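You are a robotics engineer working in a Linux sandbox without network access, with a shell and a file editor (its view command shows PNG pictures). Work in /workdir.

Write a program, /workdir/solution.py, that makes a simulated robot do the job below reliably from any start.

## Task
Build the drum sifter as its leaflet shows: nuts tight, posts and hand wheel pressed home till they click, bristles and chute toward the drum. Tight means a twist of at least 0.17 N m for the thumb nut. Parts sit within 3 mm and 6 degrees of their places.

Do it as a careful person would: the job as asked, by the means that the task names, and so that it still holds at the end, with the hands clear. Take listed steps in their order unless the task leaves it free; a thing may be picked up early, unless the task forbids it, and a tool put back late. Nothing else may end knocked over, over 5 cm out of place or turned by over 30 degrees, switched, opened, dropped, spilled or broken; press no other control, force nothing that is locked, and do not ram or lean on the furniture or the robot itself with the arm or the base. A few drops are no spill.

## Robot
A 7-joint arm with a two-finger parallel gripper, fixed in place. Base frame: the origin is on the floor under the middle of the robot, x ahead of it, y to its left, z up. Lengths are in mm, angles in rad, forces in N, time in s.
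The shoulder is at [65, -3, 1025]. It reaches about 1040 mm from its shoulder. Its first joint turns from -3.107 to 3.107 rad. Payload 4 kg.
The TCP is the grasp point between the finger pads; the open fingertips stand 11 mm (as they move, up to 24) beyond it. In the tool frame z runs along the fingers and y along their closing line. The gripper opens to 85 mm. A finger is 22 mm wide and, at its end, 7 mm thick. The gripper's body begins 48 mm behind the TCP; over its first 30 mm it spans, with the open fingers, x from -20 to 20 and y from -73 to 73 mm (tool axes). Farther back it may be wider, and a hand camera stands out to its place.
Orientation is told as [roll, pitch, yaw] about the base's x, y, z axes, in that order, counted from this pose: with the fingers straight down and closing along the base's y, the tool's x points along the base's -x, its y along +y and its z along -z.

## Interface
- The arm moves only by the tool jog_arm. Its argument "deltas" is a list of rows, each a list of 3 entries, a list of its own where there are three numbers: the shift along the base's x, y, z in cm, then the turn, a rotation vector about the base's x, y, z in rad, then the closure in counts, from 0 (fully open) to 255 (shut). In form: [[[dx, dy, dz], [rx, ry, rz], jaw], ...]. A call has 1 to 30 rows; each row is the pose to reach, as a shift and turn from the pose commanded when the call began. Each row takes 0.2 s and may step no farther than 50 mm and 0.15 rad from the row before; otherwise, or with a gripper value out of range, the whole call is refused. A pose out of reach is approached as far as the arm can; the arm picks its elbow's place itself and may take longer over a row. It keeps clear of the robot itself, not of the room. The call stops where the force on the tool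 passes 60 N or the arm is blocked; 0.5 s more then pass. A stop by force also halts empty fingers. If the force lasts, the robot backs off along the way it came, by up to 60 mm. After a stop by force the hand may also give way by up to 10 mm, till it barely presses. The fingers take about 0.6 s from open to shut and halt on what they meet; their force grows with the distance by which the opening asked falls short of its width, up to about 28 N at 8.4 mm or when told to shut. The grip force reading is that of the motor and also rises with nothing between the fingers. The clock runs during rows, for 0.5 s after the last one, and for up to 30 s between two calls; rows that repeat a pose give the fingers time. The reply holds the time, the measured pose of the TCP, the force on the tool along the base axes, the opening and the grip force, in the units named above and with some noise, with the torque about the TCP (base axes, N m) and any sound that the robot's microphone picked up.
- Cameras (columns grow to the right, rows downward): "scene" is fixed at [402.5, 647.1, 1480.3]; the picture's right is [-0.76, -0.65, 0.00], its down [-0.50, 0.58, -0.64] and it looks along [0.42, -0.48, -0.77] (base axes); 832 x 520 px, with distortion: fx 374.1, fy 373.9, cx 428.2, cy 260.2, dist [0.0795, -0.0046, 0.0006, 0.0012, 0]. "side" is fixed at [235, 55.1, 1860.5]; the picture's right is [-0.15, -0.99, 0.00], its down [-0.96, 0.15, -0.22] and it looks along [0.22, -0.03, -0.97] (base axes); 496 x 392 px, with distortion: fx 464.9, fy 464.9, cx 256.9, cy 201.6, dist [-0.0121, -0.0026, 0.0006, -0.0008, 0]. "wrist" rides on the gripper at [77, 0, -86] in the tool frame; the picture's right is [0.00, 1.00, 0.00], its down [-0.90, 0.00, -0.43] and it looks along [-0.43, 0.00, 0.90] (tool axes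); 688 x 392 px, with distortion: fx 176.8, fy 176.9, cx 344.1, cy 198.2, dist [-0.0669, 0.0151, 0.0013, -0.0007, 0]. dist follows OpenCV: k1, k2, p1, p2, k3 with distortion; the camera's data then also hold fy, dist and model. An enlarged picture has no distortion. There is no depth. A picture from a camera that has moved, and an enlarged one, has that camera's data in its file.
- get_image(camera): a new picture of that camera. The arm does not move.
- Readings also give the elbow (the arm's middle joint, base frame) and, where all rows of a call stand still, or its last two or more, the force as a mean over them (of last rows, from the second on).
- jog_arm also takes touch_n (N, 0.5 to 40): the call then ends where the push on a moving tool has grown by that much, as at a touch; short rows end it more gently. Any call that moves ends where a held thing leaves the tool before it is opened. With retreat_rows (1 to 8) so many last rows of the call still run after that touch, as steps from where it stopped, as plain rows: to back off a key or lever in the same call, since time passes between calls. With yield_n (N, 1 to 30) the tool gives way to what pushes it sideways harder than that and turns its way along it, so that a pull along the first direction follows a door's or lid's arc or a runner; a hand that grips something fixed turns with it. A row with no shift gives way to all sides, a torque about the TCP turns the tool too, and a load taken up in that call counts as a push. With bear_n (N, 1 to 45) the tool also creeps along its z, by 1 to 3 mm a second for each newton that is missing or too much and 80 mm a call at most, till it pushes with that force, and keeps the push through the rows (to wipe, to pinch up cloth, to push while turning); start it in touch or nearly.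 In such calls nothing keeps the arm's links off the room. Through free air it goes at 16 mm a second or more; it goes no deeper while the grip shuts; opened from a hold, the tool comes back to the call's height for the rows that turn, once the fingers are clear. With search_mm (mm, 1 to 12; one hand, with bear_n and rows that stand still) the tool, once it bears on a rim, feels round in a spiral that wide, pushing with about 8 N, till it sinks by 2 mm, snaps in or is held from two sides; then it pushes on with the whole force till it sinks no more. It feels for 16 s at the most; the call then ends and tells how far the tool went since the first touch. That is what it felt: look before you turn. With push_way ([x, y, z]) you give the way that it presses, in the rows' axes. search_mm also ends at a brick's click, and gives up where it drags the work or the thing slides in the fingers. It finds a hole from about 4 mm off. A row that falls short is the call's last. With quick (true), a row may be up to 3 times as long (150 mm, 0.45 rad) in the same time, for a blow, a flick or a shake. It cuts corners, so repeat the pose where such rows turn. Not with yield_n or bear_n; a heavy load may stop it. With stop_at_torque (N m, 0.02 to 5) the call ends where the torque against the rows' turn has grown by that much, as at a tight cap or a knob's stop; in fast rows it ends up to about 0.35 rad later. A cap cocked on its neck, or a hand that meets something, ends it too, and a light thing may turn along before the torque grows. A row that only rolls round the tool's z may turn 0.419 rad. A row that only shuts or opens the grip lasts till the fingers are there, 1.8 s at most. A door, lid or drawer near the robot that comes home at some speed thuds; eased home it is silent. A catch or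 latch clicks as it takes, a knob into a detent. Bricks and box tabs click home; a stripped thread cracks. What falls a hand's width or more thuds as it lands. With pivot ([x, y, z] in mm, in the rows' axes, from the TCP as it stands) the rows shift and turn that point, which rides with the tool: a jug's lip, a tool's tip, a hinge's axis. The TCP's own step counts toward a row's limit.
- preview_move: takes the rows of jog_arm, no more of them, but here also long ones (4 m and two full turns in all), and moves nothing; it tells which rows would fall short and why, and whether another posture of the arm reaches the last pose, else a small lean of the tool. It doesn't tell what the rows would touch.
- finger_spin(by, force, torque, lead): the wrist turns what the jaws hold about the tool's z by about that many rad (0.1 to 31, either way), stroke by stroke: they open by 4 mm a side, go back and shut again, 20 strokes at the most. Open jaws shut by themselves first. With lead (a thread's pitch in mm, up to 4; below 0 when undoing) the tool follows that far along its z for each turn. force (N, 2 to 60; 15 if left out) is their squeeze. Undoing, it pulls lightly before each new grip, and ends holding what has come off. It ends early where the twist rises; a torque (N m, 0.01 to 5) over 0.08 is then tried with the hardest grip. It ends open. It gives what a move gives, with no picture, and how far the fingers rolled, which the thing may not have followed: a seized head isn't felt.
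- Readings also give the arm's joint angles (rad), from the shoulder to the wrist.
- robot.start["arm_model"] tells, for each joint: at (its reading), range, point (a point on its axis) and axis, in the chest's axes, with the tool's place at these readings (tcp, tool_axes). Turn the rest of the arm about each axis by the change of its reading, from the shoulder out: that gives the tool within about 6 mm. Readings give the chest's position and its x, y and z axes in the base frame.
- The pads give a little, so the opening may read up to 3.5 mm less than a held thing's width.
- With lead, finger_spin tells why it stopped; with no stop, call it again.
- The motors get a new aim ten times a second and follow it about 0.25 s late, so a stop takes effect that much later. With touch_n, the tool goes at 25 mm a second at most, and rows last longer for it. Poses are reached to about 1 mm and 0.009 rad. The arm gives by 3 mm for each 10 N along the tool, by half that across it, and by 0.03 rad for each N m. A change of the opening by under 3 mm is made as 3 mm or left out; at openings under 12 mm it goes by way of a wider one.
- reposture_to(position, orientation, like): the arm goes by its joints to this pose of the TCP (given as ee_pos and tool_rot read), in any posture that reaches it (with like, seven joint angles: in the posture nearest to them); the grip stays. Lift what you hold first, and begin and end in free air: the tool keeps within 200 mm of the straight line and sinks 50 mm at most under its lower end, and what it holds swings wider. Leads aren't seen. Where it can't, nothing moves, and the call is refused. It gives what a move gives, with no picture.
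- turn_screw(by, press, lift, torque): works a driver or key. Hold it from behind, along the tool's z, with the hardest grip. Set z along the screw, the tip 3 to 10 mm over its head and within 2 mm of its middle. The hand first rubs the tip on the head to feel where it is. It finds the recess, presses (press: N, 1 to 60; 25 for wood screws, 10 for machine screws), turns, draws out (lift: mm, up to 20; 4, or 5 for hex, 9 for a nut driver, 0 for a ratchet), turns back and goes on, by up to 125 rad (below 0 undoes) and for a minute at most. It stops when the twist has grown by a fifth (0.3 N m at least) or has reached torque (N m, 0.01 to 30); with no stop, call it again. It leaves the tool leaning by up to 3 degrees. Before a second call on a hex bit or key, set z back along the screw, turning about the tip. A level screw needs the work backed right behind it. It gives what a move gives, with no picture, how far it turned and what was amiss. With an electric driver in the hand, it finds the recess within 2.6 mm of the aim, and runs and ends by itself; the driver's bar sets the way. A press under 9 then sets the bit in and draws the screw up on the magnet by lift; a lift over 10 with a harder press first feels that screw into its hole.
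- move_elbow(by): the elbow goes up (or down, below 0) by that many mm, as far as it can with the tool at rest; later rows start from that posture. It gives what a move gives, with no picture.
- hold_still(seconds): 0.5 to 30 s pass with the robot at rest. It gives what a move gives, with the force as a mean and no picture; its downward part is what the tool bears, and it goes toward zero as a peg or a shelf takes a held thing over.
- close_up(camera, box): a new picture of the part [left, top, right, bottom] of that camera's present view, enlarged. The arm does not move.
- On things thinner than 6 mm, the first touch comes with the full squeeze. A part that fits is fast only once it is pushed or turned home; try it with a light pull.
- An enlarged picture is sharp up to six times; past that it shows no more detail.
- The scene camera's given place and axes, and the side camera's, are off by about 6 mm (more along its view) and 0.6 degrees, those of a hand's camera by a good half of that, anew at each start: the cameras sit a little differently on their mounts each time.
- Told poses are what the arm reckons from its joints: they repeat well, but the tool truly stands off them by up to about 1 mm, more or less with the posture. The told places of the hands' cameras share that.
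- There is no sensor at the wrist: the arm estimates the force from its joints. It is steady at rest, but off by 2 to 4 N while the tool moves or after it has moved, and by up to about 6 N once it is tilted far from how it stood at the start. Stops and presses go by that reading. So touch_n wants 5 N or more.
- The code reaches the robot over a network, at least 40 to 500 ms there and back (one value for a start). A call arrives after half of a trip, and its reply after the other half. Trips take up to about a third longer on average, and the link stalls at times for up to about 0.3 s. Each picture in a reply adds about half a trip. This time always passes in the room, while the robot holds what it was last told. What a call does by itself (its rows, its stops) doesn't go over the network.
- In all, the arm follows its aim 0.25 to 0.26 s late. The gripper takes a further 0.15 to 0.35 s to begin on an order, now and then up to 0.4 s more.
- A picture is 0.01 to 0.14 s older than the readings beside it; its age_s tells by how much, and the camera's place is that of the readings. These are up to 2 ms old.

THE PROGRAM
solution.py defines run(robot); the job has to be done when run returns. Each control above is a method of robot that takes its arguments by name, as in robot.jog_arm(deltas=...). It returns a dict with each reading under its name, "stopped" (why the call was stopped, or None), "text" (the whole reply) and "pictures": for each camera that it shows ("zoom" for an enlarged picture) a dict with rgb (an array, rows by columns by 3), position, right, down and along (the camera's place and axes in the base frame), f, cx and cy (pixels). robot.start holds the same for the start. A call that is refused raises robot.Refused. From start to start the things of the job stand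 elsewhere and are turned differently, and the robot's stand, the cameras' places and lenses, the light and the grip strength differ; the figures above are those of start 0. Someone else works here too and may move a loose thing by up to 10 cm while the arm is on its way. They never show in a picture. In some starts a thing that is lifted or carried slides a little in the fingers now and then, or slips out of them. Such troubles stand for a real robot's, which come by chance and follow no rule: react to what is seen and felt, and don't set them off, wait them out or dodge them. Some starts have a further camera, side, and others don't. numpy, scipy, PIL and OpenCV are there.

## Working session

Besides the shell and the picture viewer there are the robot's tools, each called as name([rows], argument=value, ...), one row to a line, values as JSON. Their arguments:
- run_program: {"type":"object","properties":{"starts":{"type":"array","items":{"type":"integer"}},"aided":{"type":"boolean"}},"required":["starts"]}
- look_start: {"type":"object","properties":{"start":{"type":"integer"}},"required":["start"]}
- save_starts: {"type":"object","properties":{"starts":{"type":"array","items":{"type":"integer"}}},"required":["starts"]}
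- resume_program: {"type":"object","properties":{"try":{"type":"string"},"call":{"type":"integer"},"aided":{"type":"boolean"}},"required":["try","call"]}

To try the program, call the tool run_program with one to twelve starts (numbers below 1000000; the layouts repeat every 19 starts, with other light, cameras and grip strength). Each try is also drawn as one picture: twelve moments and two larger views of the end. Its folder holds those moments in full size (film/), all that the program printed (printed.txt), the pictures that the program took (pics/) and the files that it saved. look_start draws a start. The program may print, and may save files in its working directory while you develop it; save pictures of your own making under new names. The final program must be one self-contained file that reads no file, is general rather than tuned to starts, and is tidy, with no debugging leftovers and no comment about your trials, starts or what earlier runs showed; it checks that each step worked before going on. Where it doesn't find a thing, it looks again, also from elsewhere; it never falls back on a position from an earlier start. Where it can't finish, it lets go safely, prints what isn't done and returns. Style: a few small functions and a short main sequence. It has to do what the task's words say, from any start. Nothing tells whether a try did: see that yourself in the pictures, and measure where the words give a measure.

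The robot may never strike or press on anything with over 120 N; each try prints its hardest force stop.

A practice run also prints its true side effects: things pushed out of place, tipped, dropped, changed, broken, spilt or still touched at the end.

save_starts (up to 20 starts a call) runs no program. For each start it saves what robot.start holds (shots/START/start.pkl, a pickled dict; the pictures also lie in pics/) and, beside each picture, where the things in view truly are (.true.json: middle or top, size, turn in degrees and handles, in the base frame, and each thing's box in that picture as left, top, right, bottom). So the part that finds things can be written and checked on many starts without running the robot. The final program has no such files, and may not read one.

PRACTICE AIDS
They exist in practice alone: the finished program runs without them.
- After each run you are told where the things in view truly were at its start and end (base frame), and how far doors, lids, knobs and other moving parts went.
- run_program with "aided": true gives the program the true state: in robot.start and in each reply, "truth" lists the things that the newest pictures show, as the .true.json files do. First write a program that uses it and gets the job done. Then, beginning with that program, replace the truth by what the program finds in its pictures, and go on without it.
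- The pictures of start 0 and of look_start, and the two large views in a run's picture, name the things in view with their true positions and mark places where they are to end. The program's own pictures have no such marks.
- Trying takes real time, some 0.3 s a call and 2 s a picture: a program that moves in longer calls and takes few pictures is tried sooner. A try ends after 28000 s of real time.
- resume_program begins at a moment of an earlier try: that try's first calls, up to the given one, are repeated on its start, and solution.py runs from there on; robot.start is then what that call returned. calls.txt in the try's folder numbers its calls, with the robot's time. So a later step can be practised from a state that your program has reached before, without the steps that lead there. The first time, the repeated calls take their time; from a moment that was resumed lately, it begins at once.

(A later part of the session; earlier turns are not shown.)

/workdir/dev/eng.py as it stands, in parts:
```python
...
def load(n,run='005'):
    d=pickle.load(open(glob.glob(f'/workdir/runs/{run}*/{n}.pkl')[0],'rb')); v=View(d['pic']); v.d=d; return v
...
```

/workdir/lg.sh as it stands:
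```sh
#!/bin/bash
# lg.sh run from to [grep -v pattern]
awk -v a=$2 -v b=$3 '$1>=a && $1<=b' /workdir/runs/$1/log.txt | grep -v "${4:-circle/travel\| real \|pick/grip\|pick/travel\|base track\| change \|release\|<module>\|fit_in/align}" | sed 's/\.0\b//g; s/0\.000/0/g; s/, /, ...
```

```bash
cd /workdir; ./sm.sh 025_start39 025_start41 025_start110 025_start43 | cut -c1-1800; head -c 1500 runs/025_start40/printed.txt; echo; head -20 runs/025_start40/log.txt | cut -c1-220; echo; cat dev/debug.py | head -80
```

```text
== 025_start39   644 real 775 cpu 158 MB 599 | Not done: the keeper and all after it. robot s 644 real 775 
 oor@13 | 104 long: @ s3 feel s1 [1.0 7.9 3.14] p2060 p2070 [3.1 -2.0 0.03] H6/2 pres s-3 [1.3 -0.4 0.00] | 236 short: @ s0 [1.0 0.6 0.03] | 277 stand: @ s110 feel s0 [1.4 0.1 0.00] | 332 stand: @ s1 [0.3 -0.2 0.01] | 385 drum: @ s2 [2.0 0.9 0.00] | 428 keeper: @ s25 feel s0 [0.3 0.2 0.00] | 476 keeper: @ p1010 p1010 @ p1010 p1010 @ p1010 p1010 @ p1010 p1010 @ p1010 p1010 @ p1010 p1010 @ p1010 p1010 @ p1010 p1010 @ p1010 p105 PARK s3 @ s2
== 025_start41  2157 real 2535 cpu 180 MB 506 | robot s 2157 real 2535 
 oor@14 | 113 long: @ H4/2 s-3 [0.6 0.0 0.00] | 187 short: @ s1 [0.8 -0.2 0.00] | 240 stand: @ s1 [0.5 -0.2 0.00] | 297 stand: @ s111 feel s1 [1.3 -0.4 0.00] | 358 drum: @ @ H11/2 pres s-4 [0.4 1.1 0.01] | 434 keeper: @ s1 [0.6 0.3 0.00] | 484 keeper: @ s-0 [1.0 0.4 0.01] | 530 nut: @ s6 r17 UNWIND UNWIND r16 UNWIND UNWIND r6! | 793 nut: @ p69 low0.19 wide0.75 @ p75 @ p1060 p1010 @ p1060 p125 H5/1 PARK s4 @ s6 r16 UNWIND UNWIND r16 UNWIND UNWIND r7! | 1190 nut: @ p1010 PARK s4 @ s13 feel s6 r14 UNWIND UNWIND r16 UNWIND UNWIND r7! | 1506 nut: @ s7 r16 UNWIND UNWIND r16 UNWIND UNWIND r6! | 1769 wheel: @ oor@1800 PARK s5 @ H3/0 s19 feel s10 feel snap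 s-1 | 1875 post: @ s1 snap | 1922 post: @ trk s3 snap | 1967 post: @ s2 snap | 2015 post: @ s3 snap | 2062 brush: @ trk trk s1 [0.3 0.1 0.00] | 2105 hopper: @ s1 [1.0 0.9 0.03]
== 025_start110  1898 real 2307 cpu 183 MB 547 | robot s 1898 real 2307 
 oor@12 | 103 long: @ s-2 [1.3 -0.6 0.00] | 176 short: @ s1 [1.7 0.7 0.04] | 224 stand: @ s0 [0.4 -0.2 0.00] | 277 stand: @ s110 feel s0 [0.3 -0.2 0.00] | 331 drum: @ s1 [0.8 0.3 0.01] | 373 keeper: @ s10 feel s-1 [1.0 0.2 0.01] | 432 keeper: @ s-0 [0.6 0.2 0.01] | 472 nut: @ s6 r16 UNWIND UNWIND r16 UNWIND UNWIND r6! | 719 nut: @ p54 PARK s3 @ s5 r16 UNWIND UNWIND r16 UNWIND UNWIND r6! | 1009 nut: @ p59 PARK s3 @ trk s6 r17 UNWIND UNWIND r16 UNWIND UNWIND r5! | 1291 nut: low0.28 wide0.62 @ low0.00 wide0.59 @ s5 r16 UNWIND UNWIND r16 UNWIND UNWIND r6! | 1596 wheel: @ s10 snap feel s-1 | 1638 post: @ s2 snap | 1684 post: @ s2 snap | 1725 post: @ s2 snap | 1766 post: @ s2 snap | 1805 brush: @ trk trk s-1 [0.8 0.3 0.00] | 1849 hopper: @ s1 [1.2 0.9 0.00]
== 025_start43  1948 real 2471 cpu 178 MB 593 | robot s 1948 real 2471 
 oor@11 | 114 long: @ H4/2 s-3 [1.6 -3.9 0.01] picktouch@202 [1.0 0.3 0.00] | 210 short: @ s1 [0.3 -0.5 0.01] | 253 stand: @ s111 feel s1 [0.8 0.0 0.00] | 306 stand: @ s110 feel s-0 [0.2 -0.7 0.00] | 363 drum: @ H3/4 s5 feel s3 feel s2 [2.9 0.9 0.01] | 435 keeper: @ s2 [0.4 -0.3 0.00] | 482 keeper: @ s3 feel s1 [0.3 -0.1 0.00] | 540 nut: @ s6 r16 UNWIND UNWIND r16 UNWIND UNWIND r5! | 792 nut: @ s6 r16 UNWIND UNWIND r16 UNWIND UNWIND r6! | 1050 nut: @ trk s7 r17 UNWIND UNWIND r16 UNWIND UNWIND r5! | 1305 nut: @ p58 PARK s3 @ s6 r15 UNWIND UNWIND r16 UNWIND UNWIND r8! | 1610 wheel: @ p27 H2/3 s18 snap feel s0 | 1656 post: @ s2 snap | 1703 post: @ s15 feel snap s1 | 1762 post: @ s2 snap | 1808 post: @ s3 snap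 | 1850 brush: @ trk trk s1 [1.4 1.0 0.00] | 1891 hopper: @ trk H5/2 pres trk s1 [1.0 1.5 0.00]
Traceback (most recent call last):
  File "solution.py", line 1332, in run
    if not survey(bench):
           ~~~~~~^^^^^^^
  File "solution.py", line 1321, in survey
    pictures = bench.sweep()
  File "solution.py", line 855, in sweep
    self.arm.unwind()
    ~~~~~~~~~~~~~~~^^
  File "solution.py", line 691, in unwind
    self.note(self.robot.reposture_to(position=place_of(rest).tolist(), orientation=rotvec(rest).tolist(),
              ~~~~~~~~~~~~~~~~~~~~~~~^^^^^^^^^^^^^^^^^^^^^^^^^^^^^^^^^^^^^^^^^^^^^^^^^^^^^^^^^^^^^^^^^^^^^
Refused: it found no way there; nothing moved

    0   . <module>/__init__ [19.3, 426.7, 1051.8] F [0.0, 0.0, 0.0] w 85.1 q [-0.0, 0.0, 1.4, 1.5] 
    1   . sweep/unwind [19.1, 426.6, 1120.6] F [0.5, 0.0, -0.5] w 85.1 q [-0.0, 0.0, 1.6, 1.5] 



# ---- development aids
import pickle, time, traceback, re, resource
LIMIT = 99
_L = dict(n=0, t=0, lines=[], t0=time.time(), ims=[], quiet=False)
def _f(a):
    if isinstance(a, np.ndarray) and a.shape == (4, 4):
        return '<%.1f %.1f %.1f | %.3f %.3f %.3f>' % (*a[:3, 3], *rotvec(a))
    if isinstance(a, (float, np.floating)): return '%.3g' % a
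    if isinstance(a, np.ndarray): return str(a.round(1).tolist())
    return str(a)
def log(*a):
    with open('log.txt', 'a') as f: f.write('%5.0f ' % _L['t'] + ' '.join(map(_f, a)) + '\n')
def note_time(): log('real', round(time.time() - _L['t0']), 'cpu', round(time.process_time()), 'MB', resource.getrusage(0).ru_maxrss // 1024)
def log_reply(r):
    _L['t'] = r['time_s']; _L['n'] += 1
    ex = [l for l in r['text'].split('\n') if l and not l.startswith(('time_s', 'ee_pos', 'tool_rot', 'force:', 'moment:', 'gripper_width', 'grip_force', 'joint', 'elbow', 'chest', 'mean force'))]
    who = [f.name for f in traceback.extract_stack()[-7:-2] if f.name not in ('follow', 'run', 'install', 'slide')][-2:]
    log('  .', '/'.join(who), r['ee_pos'], 'F', r['force'], 'w', r['gripper_width'], 'q', np.array(r['joint angles'])[[2, 4, 5, 6]], ' '.join(ex).replace('; the commanded pose is now the measured one', '').replace(": the force on the tool changed by as much as was asked; the commanded pose now lies on the row's line, as far along as the tool got", ' TOUCH').replace('the tool went since the first touch', 'went')[:230] if _L['n'] > 1 else '')
def _draw(v, pairs, tag):
    im = np.ascontiguousarray(v.rgb[:, :, ::-1])
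    for (sh, T), col in zip(pairs, [(0, 255, 0), (0, 0, 255), (255, 0, 255)]):
        if T is None: continue
        for u in outline(sh, v, inv(v.camera) @ T)[1]: cv2.circle(im, tuple(np.round(u * 16).astype(int)), 9, col, -1, cv2.LINE_AA, 4)
    k = len(_L['ims']); _L['ims'].append(k)
    cv2.putText(im, f'{k} {tag}', (3, 18), 0, .65, (0, 0, 0), 4); cv2.putText(im, f'{k} {tag}', (3, 18), 0, .65, (255, 255, 255), 1)
    cv2.imwrite('d%03d.jpg' % k, im, [cv2.IMWRITE_JPEG_QUALITY, 88])
    return k
def _name(t): return t.kind.name if hasattr(t, 'kind') else 'base'
def _slim(v): return dict(rgb=v.rgb, f=v.f, middle=v.middle, told=v.told, camera=v.camera, screens=v.screens.astype('f4'), fingers=v.fingers)
def log_found(thing, found, views, reach):
    best = max(found[::-1], key=lambda f: f[1]); ks = []
    if reach:
        ks = [_draw(v, [(thing.shape, best[0])], '%s %s %.2f' % (_name(thing), _f(reach), best[1])) for v in views]
        pickle.dump(dict(name=_name(thing), was=thing.pose, found=found, views=[_slim(v) for v in views]), open('v%03d.pkl' % ks[0], 'wb'))
    d = '' if thing.pose is None or best[0] is None else middles(thing.shape, best[0]) - thing.middle
    log('found', _name(thing), reach, [round(float(f[1]), 2) for f in found], best[0], 'moved', d, 'pics', ks)
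def log_hold(shape, T, view, pads, found):
    b = int(np.argmax([f[1] for f in found])); name = [k.name for k in KIT if k.shape is shape][0]
    k = _draw(view, [(shape, found[b][0])], 'hold %s %.2f' % (name, found[b][1]))
    pickle.dump(dict(name=name, was=T, found=found, pads=pads, views=[_slim(view)]), open('v%03d.pkl' % k, 'wb'))
    log('hold', b, '%.2f/%.2f' % (found[0][1], max(f[1] for f in found[1:])), inv(pads) @ found[b][0] @ inv(T) @ pads, 'pic', k)
_STARTS = [[270.4, 372.0, 990.1], [133.3, 439.5, 1017.4], [276.7, 386.4, 1008.4], [435.9, 175.4, 995.2], [267.8, 359.8, 1058.6], [483.6, 249.0, 1055.0], [162.5, 429.8, 1057.1], [234.8, 378.4, 1085.1], [459.3, 26.4, 1032.0], [469.8, 43.4, 1089.0], [473.1, -41.2, 1035.8], [520.1, 55.9, 988.2], [278.5, 415.4, 1044.2], [510.9, 23.4, 1032.8], [535.3, 55.6, 1020.3], [273.3, 355.6, 1029.1], [75.0, 453.7, 992.0], [366.1, 371.0, 1008.5], [122.5, 443.1, 1071.8]]
ONLY = {}
def skipped(bench, part):
    k = int(norm(np.array(_STARTS) - bench.arm.robot.start['ee_pos'], axis=1).argmin())
    return k in ONLY and part.kind.name.split()[-1] not in ONLY[k]
def log_plan(part, cost, grip, pose, goal, skew):
    a, b = pose @ grip.tool, goal @ grip.tool
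    log('plan', cost, 'skew', skew, 'w', grip.width, 'gc', grip.cost, 'lean', np.degrees(np.arccos(-np.clip([a[2, 2], b[2, 2]], -1, 1))), 'q', posture(np.array([a, b]))[:, 2:])
def keep(name, views): pickle.dump([_slim(v) for v in views], open(name + '.pkl', 'wb'))
def keep_survey(bench, pictures):
    pickle.dump(dict(pictures=pictures, mount=bench.mount, wood=bench.wood, base=bench.base.pose, leaflet=bench.leaflet.pose, clutter=bench.clutter.astype('u1'), camera=bench.arm.camera,
                     parts=[(p.kind.name, p.pose) for p in bench.parts]), open('survey.pkl', 'wb'))
TRUTH = False
def finish_log(bench):
    for k in range(4 * TRUTH): log_truth(bench.arm.robot); bench.arm.note(bench.arm.robot.hold_still(seconds=30))
    note_time(); print('robot s', round(_L['t']), 'real', round(time.time() - _L['t0']))
def log_truth(robot, names=('brush', 'hopper')):
    r = robot.get_image(camera='wrist')
    log('truth', [(t['name'].split()[-1], t['centre'], t['tilt']) for t in r.get('truth', []) if t['name'].split()[-1] in names])
```

```bash
cd /workdir; for r in 025_start39 025_start41 025_start110 023_start39 023_start40; do echo == $r; head -22 runs/$r/log.txt | cut -c1-200; done
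```

```text
== 025_start39
    0   . <module>/__init__ [458.4, -33.9, 1031.3] F [0.0, 0.0, 0.0] w 85 q [1.4, 0.8, 1.7, 2.4] 
    1   . sweep/unwind [457.6, -33.9, 1120.2] F [-0.6, 0.2, -2.0] w 85 q [1.3, 0.8, 1.9, 2.4] 
    9   . sweep/unwind [458.3, -34.3, 1120.3] F [-2.0, -0.9, 0.1] w 85 q [0.1, -0.0, 1.5, 0.0] 
   13   . survey/sweep [12.5, 271.7, 1071.9] F [-0.7, -1.5, -0.8] w 85 q [-0.7, -0.4, 1.3, -0.8] out of reach, approached as far as the arm can: row 15 (row 15: the arm would meet the robot's body; sh
   14   . sweep/straighten [13.0, 271.6, 1072.0] F [-0.7, -1.6, -0.8] w 85 q [-0.7, -0.4, 1.3, -0.8] out of reach, approached as far as the arm can: row 1
   15   . survey/sweep [72.7, 339.5, 1065.0] F [-0.5, -1.0, -1.9] w 85 q [-1.0, -0.4, 1.1, -1.1] 
   17   . sweep/straighten [72.0, 339.8, 1065.4] F [0.6, -1.6, -1.7] w 85 q [-0.9, -0.3, 1.1, -1.2] out of reach, approached as far as the arm can: row 1
   18   . survey/sweep [199.1, 310.7, 1064.6] F [-0.7, -0.7, -2.0] w 85 q [-0.7, -0.2, 1.0, -1.3] 
   19   . sweep/straighten [198.5, 310.6, 1064.6] F [-0.9, -0.7, -1.9] w 85 q [-0.8, -0.2, 1.0, -1.3] out of reach, approached as far as the arm can: row 1
   20   . survey/sweep [305.0, 236.0, 1064.9] F [-1.6, -0.5, -0.6] w 85 q [-0.6, -0.1, 1.0, -1.4] 
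   22   . sweep/straighten [305.0, 236.0, 1065.0] F [-1.5, -0.5, -0.9] w 85 q [-0.6, -0.1, 1.0, -1.4] out of reach, approached as far as the arm can: row 1
   23   . survey/sweep [375.2, 126.9, 1064.9] F [-1.1, -0.9, -1.0] w 85 q [-0.4, -0.1, 1.0, -1.4] 
   25   . survey/sweep [399.2, -0.3, 1065.0] F [-0.1, -0.7, -1.7] w 85 q [-0.2, -0.0, 1.0, -1.5] 
   26   . survey/sweep [375.5, -127.1, 1065.3] F [-0.6, -0.7, -1.8] w 85 q [-0.0, -0.0, 1.0, -1.5] 
   28   . survey/sweep [304.3, -235.9, 1064.6] F [0.0, -0.3, -0.9] w 85 q [0.1, 0.0, 1.0, -1.6] 
   33   . survey/sweep [381.7, -458.4, 1066.0] F [-0.3, -1.4, -2.5] w 85 q [-0.0, 0.0, 1.6, 1.6] 
   34   . survey/sweep [462.9, -388.7, 1063.9] F [-0.2, -1.2, -1.0] w 85 q [-0.1, 0.0, 1.6, 1.5] 
   36   . survey/sweep [530.1, -305.3, 1066.0] F [0.0, -0.5, -0.7] w 85 q [-0.1, 0.1, 1.6, 1.5] 
   37   . survey/sweep [578.5, -209.6, 1064.1] F [0.5, -1.6, 0.7] w 85 q [-0.2, 0.1, 1.6, 1.5] 
   38   . survey/sweep [609.8, -106.9, 1065.4] F [-1.2, 0.1, -2.8] w 85 q [-0.2, 0.1, 1.6, 1.5] 
   39   . survey/sweep [620.4, 0.3, 1065.5] F [-1.0, -1.6, -1.4] w 85 q [-0.3, 0.2, 1.6, 1.5] 
   41   . survey/sweep [608.9, 106.3, 1064.5] F [-1.4, 0.1, -1.2] w 85 q [-0.3, 0.2, 1.6, 1.5] 
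== 025_start41
    0   . <module>/__init__ [473.3, -14.9, 1024.9] F [0.0, 0.0, 0.0] w 85.3 q [1.5, 0.8, 1.6, 2.4] 
    1   . sweep/unwind [472.8, -14.8, 1120.6] F [1.9, -0.2, -1.3] w 85.3 q [1.4, 0.7, 1.8, 2.5] 
    9   . sweep/unwind [459.5, -14.9, 1120.1] F [2.0, -1.3, -0.1] w 85.3 q [0.0, -0.0, 1.6, 0.0] 
   14   . survey/sweep [12.8, 274.0, 1072.5] F [2.6, -1.0, 0.8] w 85.3 q [-0.7, -0.4, 1.2, -0.9] out of reach, approached as far as the arm can: row 15 (row 15: the arm would meet the robot's body; sh
   15   . sweep/straighten [13.3, 274.2, 1072.6] F [1.4, -1.4, 0.4] w 85.3 q [-0.7, -0.4, 1.2, -0.9] out of reach, approached as far as the arm can: row 1
   17   . survey/sweep [72.0, 340.0, 1064.6] F [0.8, 0.1, 0.3] w 85.3 q [-1.0, -0.3, 1.1, -1.2] 
   18   . sweep/straighten [71.9, 340.1, 1064.8] F [2.4, -0.4, -0.6] w 85.3 q [-0.8, -0.2, 1.0, -1.3] out of reach, approached as far as the arm can: row 1
   20   . survey/sweep [198.8, 310.1, 1064.8] F [1.5, -1.1, 0.8] w 85.3 q [-0.6, -0.1, 1.0, -1.4] 
   21   . sweep/straighten [198.5, 310.1, 1065.1] F [1.5, -0.3, 1.3] w 85.3 q [-0.6, -0.2, 1.0, -1.4] out of reach, approached as far as the arm can: row 1
   23   . survey/sweep [305.0, 235.9, 1065.2] F [0.0, -1.4, 0.4] w 85.3 q [-0.4, -0.1, 1.0, -1.4] 
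   24   . sweep/straighten [304.5, 236.2, 1065.1] F [0.1, -1.6, 0.2] w 85.3 q [-0.5, -0.1, 1.0, -1.4] out of reach, approached as far as the arm can: row 1
   26   . survey/sweep [375.0, 127.1, 1064.4] F [0.2, -1.4, 0.2] w 85.3 q [-0.3, -0.1, 1.0, -1.5] 
   28   . survey/sweep [400.3, 0.6, 1064.8] F [1.9, -1.9, -0.1] w 85.3 q [-0.1, -0.0, 1.0, -1.5] 
   30   . survey/sweep [374.9, -127.4, 1065.4] F [0.7, -1.3, 0.4] w 85.3 q [0.1, 0.0, 1.0, -1.6] 
   32   . survey/sweep [304.7, -236.1, 1065.3] F [0.8, -1.4, -0.3] w 85.3 q [0.3, 0.1, 1.0, -1.6] 
   38   . survey/sweep [381.3, -459.3, 1064.7] F [1.8, 0.7, -0.5] w 85.3 q [0.1, -0.1, 1.6, 1.6] 
   39   . survey/sweep [463.3, -388.1, 1065.6] F [1.7, -0.7, -0.1] w 85.3 q [0.1, -0.0, 1.6, 1.6] 
   41   . survey/sweep [529.6, -305.2, 1064.5] F [0.5, -0.1, -0.1] w 85.3 q [0.0, -0.0, 1.6, 1.6] 
   43   . survey/sweep [578.7, -209.9, 1064.7] F [1.4, -0.3, 0.1] w 85.3 q [-0.0, 0.0, 1.6, 1.6] 
   44   . survey/sweep [609.5, -106.9, 1065.7] F [0.7, -0.1, -0.1] w 85.3 q [-0.1, 0.1, 1.6, 1.5] 
   46   . survey/sweep [619.9, 0.4, 1064.8] F [1.9, -0.7, 0.2] w 85.3 q [-0.1, 0.1, 1.6, 1.5] 
   48   . survey/sweep [610.1, 106.8, 1064.7] F [2.1, -0.8, 0.5] w 85.3 q [-0.2, 0.1, 1.6, 1.5] 
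== 025_start110
    0   . <module>/__init__ [460.1, 9.6, 1037.3] F [0.0, 0.0, 0.0] w 85.1 q [-1.7, 0.8, 1.7, 2.3] 
    1   . sweep/unwind [459.7, 9.5, 1120.0] F [-0.2, 0.3, -0.1] w 85.1 q [-1.7, 0.7, 1.8, 2.4] 
    9   . sweep/unwind [459.6, 9.5, 1120.5] F [0.1, 0.8, 0.7] w 85.1 q [-0.1, 0.0, 1.6, -0.0] 
   12   . survey/sweep [14.8, 276.1, 1072.3] F [-0.7, 0.8, -0.3] w 85.1 q [-0.8, -0.4, 1.2, -0.8] out of reach, approached as far as the arm can: row 14 (row 14: the arm would meet the robot's body; s
   14   . sweep/straighten [15.5, 276.3, 1072.2] F [0.5, 1.2, 0.1] w 85.1 q [-0.6, -0.3, 1.2, -1.0] out of reach, approached as far as the arm can: row 1
   15   . survey/sweep [72.5, 340.2, 1065.4] F [1.6, 0.9, -0.3] w 85.1 q [-0.8, -0.2, 1.0, -1.3] 
   16   . sweep/straighten [72.2, 339.7, 1065.4] F [1.0, 1.3, 0.2] w 85.1 q [-0.8, -0.2, 1.0, -1.3] out of reach, approached as far as the arm can: row 1
   18   . survey/sweep [198.1, 310.8, 1064.9] F [0.4, 0.6, 1.1] w 85.1 q [-0.6, -0.1, 1.0, -1.4] 
   19   . sweep/straighten [198.1, 310.8, 1064.9] F [0.2, 0.8, 1.3] w 85.1 q [-0.6, -0.1, 1.0, -1.4] out of reach, approached as far as the arm can: row 1
   20   . survey/sweep [304.9, 235.9, 1064.8] F [0.4, 2.3, 0.2] w 85.1 q [-0.4, -0.1, 1.0, -1.5] 
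   21   . sweep/straighten [304.5, 236.1, 1064.6] F [-0.2, 2.9, -0.2] w 85.1 q [-0.4, -0.1, 1.0, -1.5] out of reach, approached as far as the arm can: row 1
   23   . survey/sweep [375.0, 128.4, 1065.1] F [-0.3, 1.0, 0.0] w 85.1 q [-0.3, -0.1, 1.0, -1.5] 
   25   . survey/sweep [400.0, -0.4, 1064.8] F [0.5, -0.2, 0.2] w 85.1 q [-0.1, -0.0, 1.0, -1.5] 
   26   . survey/sweep [374.7, -127.5, 1065.0] F [0.2, 1.5, -0.1] w 85.1 q [0.1, 0.0, 1.0, -1.6] 
   29   . survey/sweep [305.1, -235.8, 1065.3] F [1.2, -0.2, 0.7] w 85.1 q [0.3, 0.1, 1.0, -1.7] 
   34   . survey/sweep [382.1, -459.2, 1064.5] F [0.5, -0.1, 0.7] w 85.1 q [0.1, -0.1, 1.6, 1.6] 
   36   . survey/sweep [461.8, -389.4, 1065.7] F [0.0, 1.0, -1.0] w 85.1 q [0.1, -0.0, 1.6, 1.6] 
   37   . survey/sweep [529.9, -304.8, 1065.0] F [1.1, 1.7, 0.2] w 85.1 q [0.0, -0.0, 1.6, 1.6] 
   39   . survey/sweep [578.9, -209.6, 1063.9] F [-1.3, 1.2, 0.2] w 85.1 q [-0.0, 0.0, 1.6, 1.6] 
   40   . survey/sweep [609.5, -107.1, 1065.4] F [0.4, -0.1, 0.6] w 85.1 q [-0.0, 0.0, 1.6, 1.6] 
   41   . survey/sweep [620.2, 0.3, 1065.3] F [-0.2, -0.6, 0.1] w 85.1 q [-0.1, 0.1, 1.6, 1.5] 
   43   . survey/sweep [609.4, 106.8, 1065.4] F [0.2, -0.5, -0.7] w 85.1 q [-0.2, 0.1, 1.6, 1.5] 
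== 023_start39
    0   . <module>/__init__ [458.4, -33.9, 1031.3] F [0.0, 0.0, 0.0] w 85 q [1.4, 0.8, 1.7, 2.4] 
    1   . survey/sweep [458.0, -33.8, 1065.4] F [-1.0, -1.0, -1.3] w 85 q [1.3, 0.8, 1.7, 2.4] 
    4   . sweep/straighten [458.0, -33.9, 1064.9] F [0.2, -0.6, -1.1] w 85 q [2.3, 0.2, 1.4, 3.0] out of reach, approached as far as the arm can: row 1
    9   . survey/sweep [94.7, 215.1, 1065.0] F [-1.4, -1.1, 0.0] w 85 q [0.6, 0.6, 1.6, 3.1] out of reach, approached as far as the arm can: row 20 (row 20: joint 1, 7 at its end (1 is at the shoulder
   10   . sweep/straighten [95.0, 215.1, 1065.1] F [-1.3, -0.9, 0.0] w 85 q [0.6, 0.6, 1.6, 3.1] out of reach, approached as far as the arm can: row 1
   10   . survey/sweep [95.0, 215.1, 1065.1] F [-1.4, -1.0, 0.0] w 85 q [0.6, 0.6, 1.6, 3.1] out of reach, approached as far as the arm can: row 1 (row 1: joint 1, 7 at its end (1 is at the shoulder);
   11   . sweep/straighten [95.0, 215.1, 1065.1] F [-1.4, -1.0, 0.0] w 85 q [0.6, 0.6, 1.6, 3.1] out of reach, approached as far as the arm can: row 1
   12   . survey/sweep [96.7, 216.3, 1064.1] F [-2.1, -0.8, 0.1] w 85 q [0.6, 0.6, 1.6, 3.1] out of reach, approached as far as the arm can: row 1 (row 1: joint 1, 7 at its end (1 is at the shoulder);
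   13   . sweep/straighten [96.6, 216.2, 1064.1] F [-2.2, -0.8, 0.1] w 85 q [0.6, 0.6, 1.6, 3.1] out of reach, approached as far as the arm can: row 1
   14   . survey/sweep [141.4, 218.6, 1064.1] F [-0.9, -0.7, -0.4] w 85 q [0.6, 0.7, 1.7, 3.1] out of reach, approached as far as the arm can: row 2 (row 2: joint 1, 7 at its end (1 is at the shoulder
   15   . sweep/straighten [141.4, 218.5, 1064.1] F [-1.0, -0.8, -0.5] w 85 q [0.6, 0.7, 1.7, 3.1] out of reach, approached as far as the arm can: row 1
   17   . survey/sweep [293.0, 159.7, 1064.2] F [-1.1, -1.5, -0.9] w 85 q [0.6, 0.9, 2.1, 3.1] out of reach, approached as far as the arm can: row 5 (row 5: joint 6, 7 at its end (1 is at the shoulder
   18   . sweep/straighten [292.6, 160.0, 1064.2] F [-1.0, -1.6, -0.8] w 85 q [0.6, 0.9, 2.1, 3.1] out of reach, approached as far as the arm can: row 1
   19   . survey/sweep [303.3, 142.2, 1063.4] F [-0.4, -1.6, -2.2] w 85 q [0.5, 0.9, 2.1, 3.1] out of reach, approached as far as the arm can: row 1 (row 1: joint 6, 7 at its end (1 is at the shoulder
   20   . sweep/straighten [303.1, 142.5, 1063.4] F [-0.4, -1.5, -2.2] w 85 q [0.5, 0.9, 2.1, 3.1] out of reach, approached as far as the arm can: row 1
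   21   . survey/sweep [325.0, 52.9, 1063.0] F [-0.8, -0.7, -0.5] w 85 q [0.5, 0.8, 2.1, 3.1] out of reach, approached as far as the arm can: row 3 (row 3: joint 6, 7 at its end (1 is at the shoulder)
   22   . sweep/straighten [324.9, 53.4, 1063.0] F [-0.7, -0.8, -0.5] w 85 q [0.5, 0.8, 2.1, 3.1] out of reach, approached as far as the arm can: row 1
   23   . survey/sweep [317.5, -41.8, 1062.9] F [0.5, -0.1, -1.1] w 85 q [0.5, 0.8, 2.1, 3.1] out of reach, approached as far as the arm can: row 3 (row 3: joint 6, 7 at its end (1 is at the shoulder)
   24   . sweep/straighten [317.6, -41.5, 1062.9] F [0.5, -0.3, -1.2] w 85 q [0.5, 0.8, 2.1, 3.1] out of reach, approached as far as the arm can: row 1
   25   . survey/sweep [317.6, -41.5, 1062.9] F [0.6, -0.4, -1.2] w 85 q [0.5, 0.8, 2.1, 3.1] out of reach, approached as far as the arm can: row 1 (row 1: joint 6, 7 at its end (1 is at the shoulder)
   26   . sweep/straighten [317.6, -41.5, 1062.9] F [0.4, -0.4, -1.2] w 85 q [0.5, 0.8, 2.1, 3.1] out of reach, approached as far as the arm can: row 1
   27   . survey/sweep [317.6, -41.5, 1062.9] F [0.6, -0.4, -1.2] w 85 q [0.5, 0.8, 2.1, 3.1] out of reach, approached as far as the arm can: row 1 (row 1: joint 6, 7 at its end (1 is at the shoulder)
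== 023_start40
    0   . <module>/__init__ [19.3, 426.7, 1051.8] F [0.0, 0.0, 0.0] w 85.1 q [-0.0, 0.0, 1.4, 1.5] 
    1   . survey/sweep [19.6, 427.0, 1065.2] F [1.0, 1.0, -1.1] w 85.1 q [-0.0, 0.0, 1.4, 1.5] 
   10   . survey/sweep [-52.7, 324.1, 1064.8] F [1.3, 2.4, -0.2] w 85.1 q [-2.1, 0.2, 1.0, -1.6] out of reach, approached as far as the arm can: row 22 (row 22: the arm would meet the robot's body; sh
   11   . sweep/straighten [-52.8, 324.2, 1064.8] F [1.2, 2.4, -0.1] w 85.1 q [-2.1, 0.2, 1.0, -1.6] out of reach, approached as far as the arm can: row 1
   13   . survey/sweep [72.5, 339.6, 1065.0] F [-0.3, -0.1, -0.2] w 85.1 q [-2.1, 0.3, 1.1, -1.9] 
   14   . sweep/straighten [71.9, 339.8, 1065.0] F [0.4, 0.6, -0.5] w 85.1 q [-2.2, 0.3, 1.0, -1.8] out of reach, approached as far as the arm can: row 1
   16   . survey/sweep [198.4, 310.6, 1065.1] F [0.2, 1.8, -1.0] w 85.1 q [-2.1, 0.3, 1.1, -1.9] 
   18   . sweep/straighten [198.3, 310.7, 1065.0] F [-0.8, 1.3, -1.1] w 85.1 q [-2.2, 0.3, 1.0, -1.8] out of reach, approached as far as the arm can: row 1
   19   . survey/sweep [305.1, 235.5, 1065.0] F [0.3, 0.7, 0.2] w 85.1 q [-2.1, 0.4, 1.1, -1.9] 
   21   . sweep/straighten [304.4, 236.3, 1065.1] F [-1.0, 1.3, -0.6] w 85.1 q [-2.2, 0.3, 1.0, -1.8] out of reach, approached as far as the arm can: row 1
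   22   . survey/sweep [374.8, 126.9, 1065.3] F [0.1, 0.6, -0.7] w 85.1 q [-2.0, 0.4, 1.1, -1.9] 
   24   . sweep/straighten [374.7, 127.5, 1065.3] F [-0.3, 0.1, -0.2] w 85.1 q [-2.1, 0.2, 1.0, -1.8] out of reach, approached as far as the arm can: row 1
   26   . survey/sweep [400.6, -0.7, 1064.6] F [0.1, 0.9, -1.1] w 85.1 q [-2.1, 0.4, 1.1, -1.9] 
   27   . sweep/straighten [400.6, -0.2, 1064.4] F [-0.1, 1.5, -0.9] w 85.1 q [-2.1, 0.3, 1.0, -1.8] out of reach, approached as far as the arm can: row 1
   29   . survey/sweep [375.2, -128.0, 1065.2] F [0.8, -0.1, 0.2] w 85.1 q [-2.1, 0.4, 1.1, -1.9] 
   30   . sweep/straighten [375.4, -127.1, 1065.4] F [-0.1, -0.1, 0.1] w 85.1 q [-2.2, 0.3, 1.0, -1.8] out of reach, approached as far as the arm can: row 1
   32   . survey/sweep [304.2, -236.8, 1064.7] F [0.6, -1.1, 0.7] w 85.1 q [-2.0, 0.4, 1.1, -1.9] 
   34   . sweep/straighten [304.5, -236.5, 1064.6] F [0.4, -1.6, 1.2] w 85.1 q [-2.1, 0.3, 1.0, -1.8] out of reach, approached as far as the arm can: row 1
   39   . survey/sweep [381.2, -457.8, 1065.3] F [0.5, 0.9, 0.3] w 85.1 q [-1.4, 1.0, 1.9, 1.1] 
   43   . sweep/straighten [381.4, -458.7, 1065.4] F [1.7, 0.8, 0.0] w 85.1 q [-0.1, 0.0, 1.6, 1.6] out of reach, approached as far as the arm can: row 1
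   44   . survey/sweep [463.0, -388.7, 1064.4] F [-0.8, 0.4, -1.8] w 85.1 q [-0.1, 0.1, 1.6, 1.5] 
   46   . survey/sweep [529.5, -304.9, 1065.9] F [0.7, -0.6, -0.3] w 85.1 q [-0.2, 0.1, 1.6, 1.5] 
```

```bash
cd /workdir; sed -n '/^def outline/,$p' src/30_view.py; ./lg.sh 025_start41 793 1010 | cut -c1-170 | head -60; python3 - <<'E'
import pickle,glob
for f in sorted(glob.glob('/workdir/shots/1[01]?/start.pkl')):
    s=pickle.load(open(f,'rb')); print(f.split('/')[-2], s['joint angles'], end=' | ')
print([j['range'] for j in s['arm_model']['joints']] if 'joints' in s['arm_model'] else s['arm_model'])
E
```

```text
def outline(shape, view, M):
    """The edge points in sight, their pixels, and the directions across the edges there."""
    rays = unit(inv(M)[:3, 3] - shape.edge)
    a, b = np.einsum('nkj,nj->kn', shape.normals, rays) > 0
    facing = np.where(shape.sharp, a | b, a != b) * 1.2 * norm(np.cross(rays, shape.tangent), axis=1)
    index = in_sight(shape, view, M, shape.edge, facing)
    points = shape.edge[index]
    uv = view.pixels(apply(M, points))
    return points, uv, unit(view.pixels(apply(M, points + 0.1 * shape.tangent[index])) - uv)[:, ::-1] * [1, -1]


def fit(sightings, place, spread, reaches=(6, 3, 2)):
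    """The parameters x at which the edges of (shape, view) pairs, put at place(x), match their pictures."""
    spread = np.array(spread, float) + 1e-6
    x = np.zeros(len(spread))
    for reach in reaches:
        seen = [(k, view, *outline(shape, view, M)) for k, ((shape, view), M) in enumerate(zip(sightings, place(x)))]
        seen = [item for item in seen if len(item[2])]
        if not seen:
            break

        def moved(x):
            M = place(x)
            return np.concatenate([((view.pixels(apply(M[k], points)) - uv) * normal).sum(1)
                                   for k, view, points, uv, normal in seen])
        offset, weight = map(np.concatenate, zip(*[view.steps(uv, n, reach + 1) for _, view, _, uv, n in seen]))
        now = moved(x)
        slopes = np.array([(moved(x + 1e-3 * step) - now) / 1e-3 for step in np.diag(spread)]).T
        for blur in np.geomspace(reach / 2, max(reach / 6, 0.7), 8):
            error = offset - moved(x)[:, None]
            share = weight * np.exp(-0.5 * (error / blur) ** 2)
            share /= (share.sum(1, keepdims=True) + 0.15) * 8 * blur ** 2
            stiffness = (slopes.T * share.sum(1)) @ slopes + np.eye(len(x))
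            x = x + spread * np.linalg.solve(stiffness, slopes.T @ (share * error).sum(1) - x / spread)
    return x


def refine(shape, T, views, spread, frame=None, reaches=(6, 3, 2)):
    """Fits a pose; spread tells how far it may shift and turn in the axes of a frame, by default about its middle."""
    frame = shift(*apply(T, shape.centre)) if frame is None else frame
    eyes, inner = np.reshape([inv(view.camera) @ frame for view in views], (-1, 4, 4)), inv(frame) @ T
    x = fit([(shape, view) for view in views], lambda x: eyes @ (nudge(x) @ inner), spread, reaches)
    return frame @ nudge(x) @ inner
  793 ==== PART nut <-120 27 130 | 0 0 0>
  802 found nut 53.8 [0.56,0.6] <725.7 416.5 739.5 | -0 0 -2.715> moved [-1.8,-0.9,2] pics [75,76]
  802 offset nut 197 -130 0
  802 plan 68.9 skew 2 w 23 gc 4 lean [0,0] q [[0,1.6,1.4,0],[0,1.2,0.2,1.1]]
  802 plan 14.1 skew 0 w 23 gc 2 lean [15,15] q [[0,1,-0.2,0.6],[0.6,0.4,-2,2.1]]
  809 found nut hover [0.74] <725.3 416 740 | -0 0 -2.470> moved [-0.4,-0.5,0.5] pics [77]
  813   . handle/pick [715.8,408.6,794.8] F [1.3,-2.1,0.9] w 35.6 q [0,-0.1,1,0.2] 
  814   . handle/pick [720.9,412.3,770.9] F [1.7,-1.6,0.9] w 35.6 q [0,-0.1,1,0.2] 
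  825 found nut 53.8 [0.19,0.01] <748.5 379.8 770.6 | 0.041 1.570 -0.041> moved [30.7,-36.5,23.2] pics [78,79]
  836 found nut 260 [0.75,0.01] <777.8 359.6 739.6 | 0 -0 1.413> moved [52.5,-56.4,-0.4] pics [80,81,82]
  843 found nut 53.8 [0.65,0.7] <777.5 359.9 739.3 | -0 -0 1.393> moved [-0.3,0.3,-0.3] pics [83,84]
  843 offset nut 200 -130 0
  843 plan 74.7 skew 1 w 23 gc 4 lean [0,0] q [[-0,1.6,-1.5,0],[0,1.2,0.2,1.1]]
  848 found nut hover [0.75] <777.8 359.2 740.2 | 0 -0 -1.237> moved [0.3,-0.7,0.9] pics [85]
  852   . handle/pick [767.8,356.3,797.6] F [1.5,-1.9,1.5] w 34.9 q [-0.2,0.2,1.2,1.4] 
  854   . handle/pick [773.7,357.8,773.8] F [0.9,-2.5,1.5] w 34.9 q [-0.2,0.2,1.2,1.4] 
  867 found nut 53.8 [0.56,0.02] <797.6 367.3 739.6 | 0 -0 1.430> moved [19.8,8.1,-0.6] pics [86,87]
  867 offset nut 221 -130 0
  867 plan 1.06e+03 skew 1 w 23 gc 0 lean [0,0] q [[0,1.6,0.1,0],[-0,1.2,1.5,1.1]]
  867 plan 1.01e+03 skew 0 w 23 gc 2 lean [15,15] q [[-0.3,1.7,-1.4,0],[0.2,0.8,0.5,1.8]]
  878 found nut 53.8 [0.49,0.5] <797.4 367 739.4 | 0 -0 1.438> moved [-0.3,-0.2,-0.3] pics [88,89]
  878 offset nut 221 -130 0
  878 plan 1.06e+03 skew 1 w 23 gc 0 lean [0,0] q [[0,1.6,-0.2,0],[0,1.2,0.2,1.1]]
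  878 plan 125 skew 1 w 23 gc 4 lean [30,30] q [[-0.5,1.6,-1.6,0],[0.8,0.7,0.6,2]]
  890 found nut hover [0.76] <797.6 366.1 739.6 | 0 -0 2.220> moved [0.2,-0.9,0.2] pics [90]
  893   . handle/pick [774.9,378.8,790.8] F [0.2,-3.1,0.6] w 34.9 q [-0,0.6,1.2,1.5] 
  895   . handle/pick [786.6,372.6,770] F [0,-1.5,2.3] w 34.9 q [-0,0.6,1.2,1.5] 
  898   . handle [786.6,372.4,805.1] F [0.3,-2.5,1.4] w 21.2 q [-0,0.6,1.2,1.5] 
  898 goal 2.21
  905   . present/travel [442.9,238.5,882.8] F [3.3,-0.5,1.7] w 21.2 q [-0,-0.5,1,-0.6] 
  907   . present/travel [390.3,219.2,804.9] F [2,0.3,2.5] w 21.2 q [-0,-0.7,0.8,-0.7] 
  907 hold 17 0.45/0.48 <2 -0.2 -4.3 | -0.003 -0.012 0.003> pic 91
  909   . park/present [388.5,221.8,789.1] F [1.6,-0.7,2.1] w 21.2 q [-0,-0.7,0.7,-0.6] 
  913   . park/advance [388.9,222.1,769.8] F [2.1,-0.7,2] w 21.2 q [-0,-0.7,0.7,-0.6] stopped in row 17 TOUCH
  913 short 4.3
  924 found nut 53.8 [0.64,0.65] <384.6 230.1 739.9 | 0 0 -0.954> moved [-0.5,1.2,-1] pics [92,93]
  924 offset nut 220 -130 0
  924 plan 1.11 skew 0 w 23 gc 0 lean [0,0] q [[0,0.5,1,2],[0,1.2,0.2,1.1]]
  930 found nut hover [0.74] <384.3 230.4 740.2 | 0 -0 2.733> moved [-0.2,0.3,0.3] pics [94]
  933   . handle/pick [383.8,230.6,794.6] F [0.7,-1.6,0.5] w 35.3 q [0.1,-0.1,0.6,-0.9] 
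  935   . handle/pick [384.1,230.7,768.4] F [1.2,-1.6,1.2] w 35.6 q [0.1,-0.1,0.5,-0.9] 
  938   . handle [384.5,230.8,804] F [1.2,-0.4,0] w 21.2 q [0.1,-0.1,0.6,-0.9] 
  938 goal 0232
  941   . align/travel [602.6,262.8,936] F [0.8,-1.1,1] w 21.2 q [-0,0,1.3,-0.2] 
  941 hold 9 0.05/0.46 <-2 0.2 -0.5 | 0.007 -0 -0.002> pic 96
  944 hold 0 0.49/0.45 <0.5 0.9 0.3 | 0.002 0.004 -0.001> pic 98
  949   . lay/advance [603.7,265,904.9] F [0.3,-2.3,-0.1] w 21.2 q [-0,0,1.3,-0.2] stopped in row 11 TOUCH
  949 short 5.68
 1010   . fit_in/screw [602.8,265,903.4] F [1.3,-1.3,0.7] w 32.4 q [0.6,-0.5,1.3,-2.9] fingers rolled: 15.533 strokes: 6
100 [-0.407, 0.417, -1.152, 1.443, 0.379, 1.525, 2.412] | 101 [1.264, 0.3, 0.003, 1.525, -0.002, 1.316, 1.883] | 102 [-0.553, 0.41, -1.194, 1.524, 0.382, 1.466, 2.489] | 103 [0.552, 0.459, -0.202, 1.485, 0.096, 1.208, 2.374] | 104 [-0.464, 0.541, -1.101, 1.375, 0.478, 1.51, 2.538] | 105 [-0.565, 0.442, -1.223, 1.443, 0.414, 1.541, 2.503] | 106 [0.068, 0.279, -0.581, 1.478, 0.154, 1.431, 2.489] | 107 [0.888, 0.307, -0.003, 1.597, 0.002, 1.237, 2.248] | 108 [-0.148, 0.483, 0.613, 1.339, -0.274, 1.403, -2.389] | 109 [0.728, 0.353, 0.009, 1.393, -0.005, 1.395, 2.423] | 110 [-0.815, 0.826, -1.707, 1.59, 0.819, 1.658, 2.279] | 111 [0.6, 0.297, -0.168, 1.642, 0.052, 1.208, 2.363] | 112 [-0.08, 0.497, 0.628, 1.401, -0.291, 1.335, -2.424] | 113 [0.005, 0.286, -0.592, 1.524, 0.161, 1.382, 2.534] | 114 [0.295, 0.489, 0.745, 1.358, -0.328, 1.419, -2.7] | 115 [-0.377, 0.424, -1.066, 1.58, 0.377, 1.363, 2.41] | 116 [1.098, 0.307, -0.026, 1.529, 0.007, 1.306, 2.014] | 117 [0.557, 0.478, -0.161, 1.288, 0.075, 1.382, 2.428] | 118 [1.077, 0.323, -0.017, 1.595, 0.007, 1.223, 2.046] | 119 [0.946, 0.26, 0.01, 1.536, -0.002, 1.346, 2.206] | {'at': [0.94649, 0.2604,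 0.011, 1.53519, -0.00244, 1.34582, 2.20627], 'range': [[-3.05433, 3.05433], [-2.19911, 2.19911], [-3.05433, 3.05433], [0.03491, 2.53073], [-3.05433, 3.05433], [-2.04204, 2.04204], [-3.05433, 3.05433]], 'point': [[60.0, 0.0, -128.4], [64.4, -3.1, 0.0], [101.2, 37.1, 203.3], [127.7, 84.8, 406.6], [243.2, 252.1, 360.1], [304.4, 335.3, 336.5], [304.3, 335.4, 169.0]], 'axis': [[0.0, 0.0, 1.0], [-0.8114, 0.5845, 0.0], [-0.1505, -0.2089, -0.9663], [-0.8051, 0.5932, -0.0028], [-0.5788, -0.7844, 0.2229], [-0.8047, 0.5936, -0.0005], [-0.0005, 0.0001, 1.0]], 'slides': [False, False, False, False, False, False, False], 'tcp': [304.4, 335.4, 27.0], 'tool_axes': [[-1.0, 0.0, -0.0005], [0.0, 1.0, -0.0001], [0.0005, -0.0001, -1.0]]}
```

```bash
cd /workdir; ./lg.sh 025_start41 802 866 'circle/travel\| real ' | cut -c1-200; ./lg.sh 025_start110 1291 1400 'circle/travel\| real ' | cut -c1-200 | head -30
```

```text
  802 found nut 53.8 [0.56,0.6] <725.7 416.5 739.5 | -0 0 -2.715> moved [-1.8,-0.9,2] pics [75,76]
  802 offset nut 197 -130 0
  802 plan 68.9 skew 2 w 23 gc 4 lean [0,0] q [[0,1.6,1.4,0],[0,1.2,0.2,1.1]]
  802 plan 14.1 skew 0 w 23 gc 2 lean [15,15] q [[0,1,-0.2,0.6],[0.6,0.4,-2,2.1]]
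  805   . pick/grip [680.7,362.2,865.5] F [0,-3.7,0.9] w 35.6 q [0.3,0.5,0.9,0.7] 
  809   . pick/travel [716.7,408.4,854.8] F [1.5,-1.1,1.1] w 35.6 q [0,-0.1,1.2,0.2] 
  809 found nut hover [0.74] <725.3 416 740 | -0 0 -2.470> moved [-0.4,-0.5,0.5] pics [77]
  813   . handle/pick [715.8,408.6,794.8] F [1.3,-2.1,0.9] w 35.6 q [0,-0.1,1,0.2] 
  814   . handle/pick [720.9,412.3,770.9] F [1.7,-1.6,0.9] w 35.6 q [0,-0.1,1,0.2] 
  816   . pick/grip [720.7,412.2,770.7] F [1.5,-1.6,1.1] w 0 q [0,-0.1,1,0.2] 
  818   . release/grip [720.8,412.2,770.7] F [1.5,-1.6,1] w 34.9 q [0,-0.1,1,0.2] 
  819   . pick/release [714.6,407.2,819.1] F [1.1,-1,1.6] w 34.9 q [0,-0.1,1.1,0.2] 
  825 found nut 53.8 [0.19,0.01] <748.5 379.8 770.6 | 0.041 1.570 -0.041> moved [30.7,-36.5,23.2] pics [78,79]
  836 found nut 260 [0.75,0.01] <777.8 359.6 739.6 | 0 -0 1.413> moved [52.5,-56.4,-0.4] pics [80,81,82]
  843 found nut 53.8 [0.65,0.7] <777.5 359.9 739.3 | -0 -0 1.393> moved [-0.3,0.3,-0.3] pics [83,84]
  843 offset nut 200 -130 0
  843 plan 74.7 skew 1 w 23 gc 4 lean [0,0] q [[-0,1.6,-1.5,0],[0,1.2,0.2,1.1]]
  845   . pick/grip [726.4,232.2,877.8] F [1.7,-0.9,1.5] w 34.9 q [-0.2,0,1.2,0.9] 
  848   . pick/travel [767.5,355.8,856.4] F [1.2,-1.9,1.1] w 34.9 q [-0.2,0.2,1.3,1.4] 
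  848 found nut hover [0.75] <777.8 359.2 740.2 | 0 -0 -1.237> moved [0.3,-0.7,0.9] pics [85]
  852   . handle/pick [767.8,356.3,797.6] F [1.5,-1.9,1.5] w 34.9 q [-0.2,0.2,1.2,1.4] 
  854   . handle/pick [773.7,357.8,773.8] F [0.9,-2.5,1.5] w 34.9 q [-0.2,0.2,1.2,1.4] 
  855   . pick/grip [774.1,357.8,777] F [-1.1,-2.9,4.9] w 0 q [-0.2,0.2,1.2,1.4] 
  857   . release/grip [773.9,357.8,776.8] F [0,-3.1,0.2] w 34.9 q [-0.2,0.2,1.2,1.4] 
  859   . pick/release [766.3,355.7,820.9] F [1.4,-2,0.3] w 34.9 q [-0.2,0.2,1.2,1.4] 
 1291   . handle/release [497.2,-24.5,950.6] F [0.4,-0.2,-0.3] w 30.4 q [0.5,-0.2,1.1,-1.4] 
 1291 ==== PART nut <120 27 130 | 0 0 0>
 1292   . travel/straighten [497.2,-24.5,950.7] F [0.2,-0.4,-0.3] w 30.4 q [0.5,-0.2,1.1,-1.4] out of reach,approached as far as the arm can: row 1
 1299 found nut 53.8 [0.27,0.28] <339.5 464 740.9 | 0 0 2.066> moved [-0.6,0,0.1] pics [93,94]
 1308 found nut 260 [0.57,0.62] <339.7 464.3 739.9 | -0 -0 2.120> moved [-0.3,0.3,-0.8] pics [95,96,97]
 1314 found nut 53.8 [0.64,0.69] <340.2 464 740.4 | 0 0 2.002> moved [0.5,-0.2,0.5] pics [98,99]
 1314 offset nut 531 -130 0
 1314 plan 2.2 skew 0 w 23 gc 0 lean [0,0] q [[0,0.8,-0.7,1.5],[-0,1,-1.6,1.6]]
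 1316   . pick/grip [273.2,429.5,867.8] F [-0.6,-3.4,1.7] w 35.5 q [-0.2,0.6,1.5,-0.3] 
 1319   . pick/travel [340.7,463.8,854.8] F [-0.8,-1.2,1.3] w 35.5 q [-0.5,0.4,1.1,0.4] 
 1319 found nut hover [0.62] <340.5 464.3 740.9 | -0 0 -1.387> moved [0.3,0.3,0.4] pics [100]
 1322   . handle/pick [340.2,464.4,794.5] F [0.3,0,1.6] w 35.5 q [-0.5,0.5,0.9,0.4] 
 1324   . handle/pick [340.7,464.4,770.2] F [-1,-1.3,1.2] w 35.5 q [-0.5,0.5,0.9,0.3] 
 1325   . pick/grip [340.1,464.4,770.2] F [-1.2,-0.8,1.1] w 0 q [-0.5,0.5,0.9,0.3] 
 1327   . release/grip [340.1,464.4,770.3] F [-1.2,-0.8,1.1] w 34.7 q [-0.5,0.5,0.9,0.3] 
 1328   . pick/release [340.1,464.7,820] F [-1.3,0.5,1.2] w 34.7 q [-0.5,0.5,1,0.4] 
 1330   . travel/straighten [340.2,464.5,820.3] F [-0.7,-1.5,1.3] w 34.7 q [-0.2,0.2,0.9,0.6] out of reach,approached as far as the arm can: row 1
 1337 found nut 53.8 [0,0] <340.4 464.7 739.5 | -0 0 -1.392> moved [-0.1,0.4,-1.4] pics [101,102]
 1348 found nut 260 [0.59,0.01] <341.1 548.6 740.1 | 0 -0 1.838> moved [0.6,84.3,-0.8] pics [103,104,105]
 1353 found nut 53.8 [0.72,0.77] <341.7 548.5 739.9 | 0 0 1.781> moved [0.6,-0.2,-0.1] pics [106,107]
 1353 offset nut 609 -130 0
 1353 plan 0.0401 skew 0 w 23 gc 0 lean [0,0] q [[0,1,-0.2,1.2],[-0,1,-1.6,1.6]]
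 1355   . pick/grip [362.3,507.1,834.8] F [-1.5,-0.6,0.6] w 34.7 q [-0.3,-0.4,1,-0.1] 
 1358   . pick/travel [341.9,549.2,854.7] F [0.7,-1.7,0.3] w 34.7 q [-0.1,0.1,1.2,0.1] 
 1358 found nut hover [0.78] <341.5 548.3 740.3 | -0 0 -1.889> moved [-0.1,-0.2,0.3] pics [108]
 1361   . handle/pick [340.9,548,794.2] F [-0.9,-0.3,1.3] w 34.7 q [-0.1,0.1,1,0.1] 
 1363   . handle/pick [341.1,547.7,768.1] F [-1.3,-0.3,0.7] w 34.7 q [-0.1,0.1,1,0.1] 
 1364   . pick/grip [341.2,548.4,768.5] F [-1.7,-0.9,1.8] w 22.7 q [-0.1,0.1,1,0.1] 
 1366   . handle [341.4,548.6,804.2] F [-0.4,-1.1,-0.4] w 22.7 q [-0.1,0.1,1.1,0.1] 
 1366 goal 0918
```

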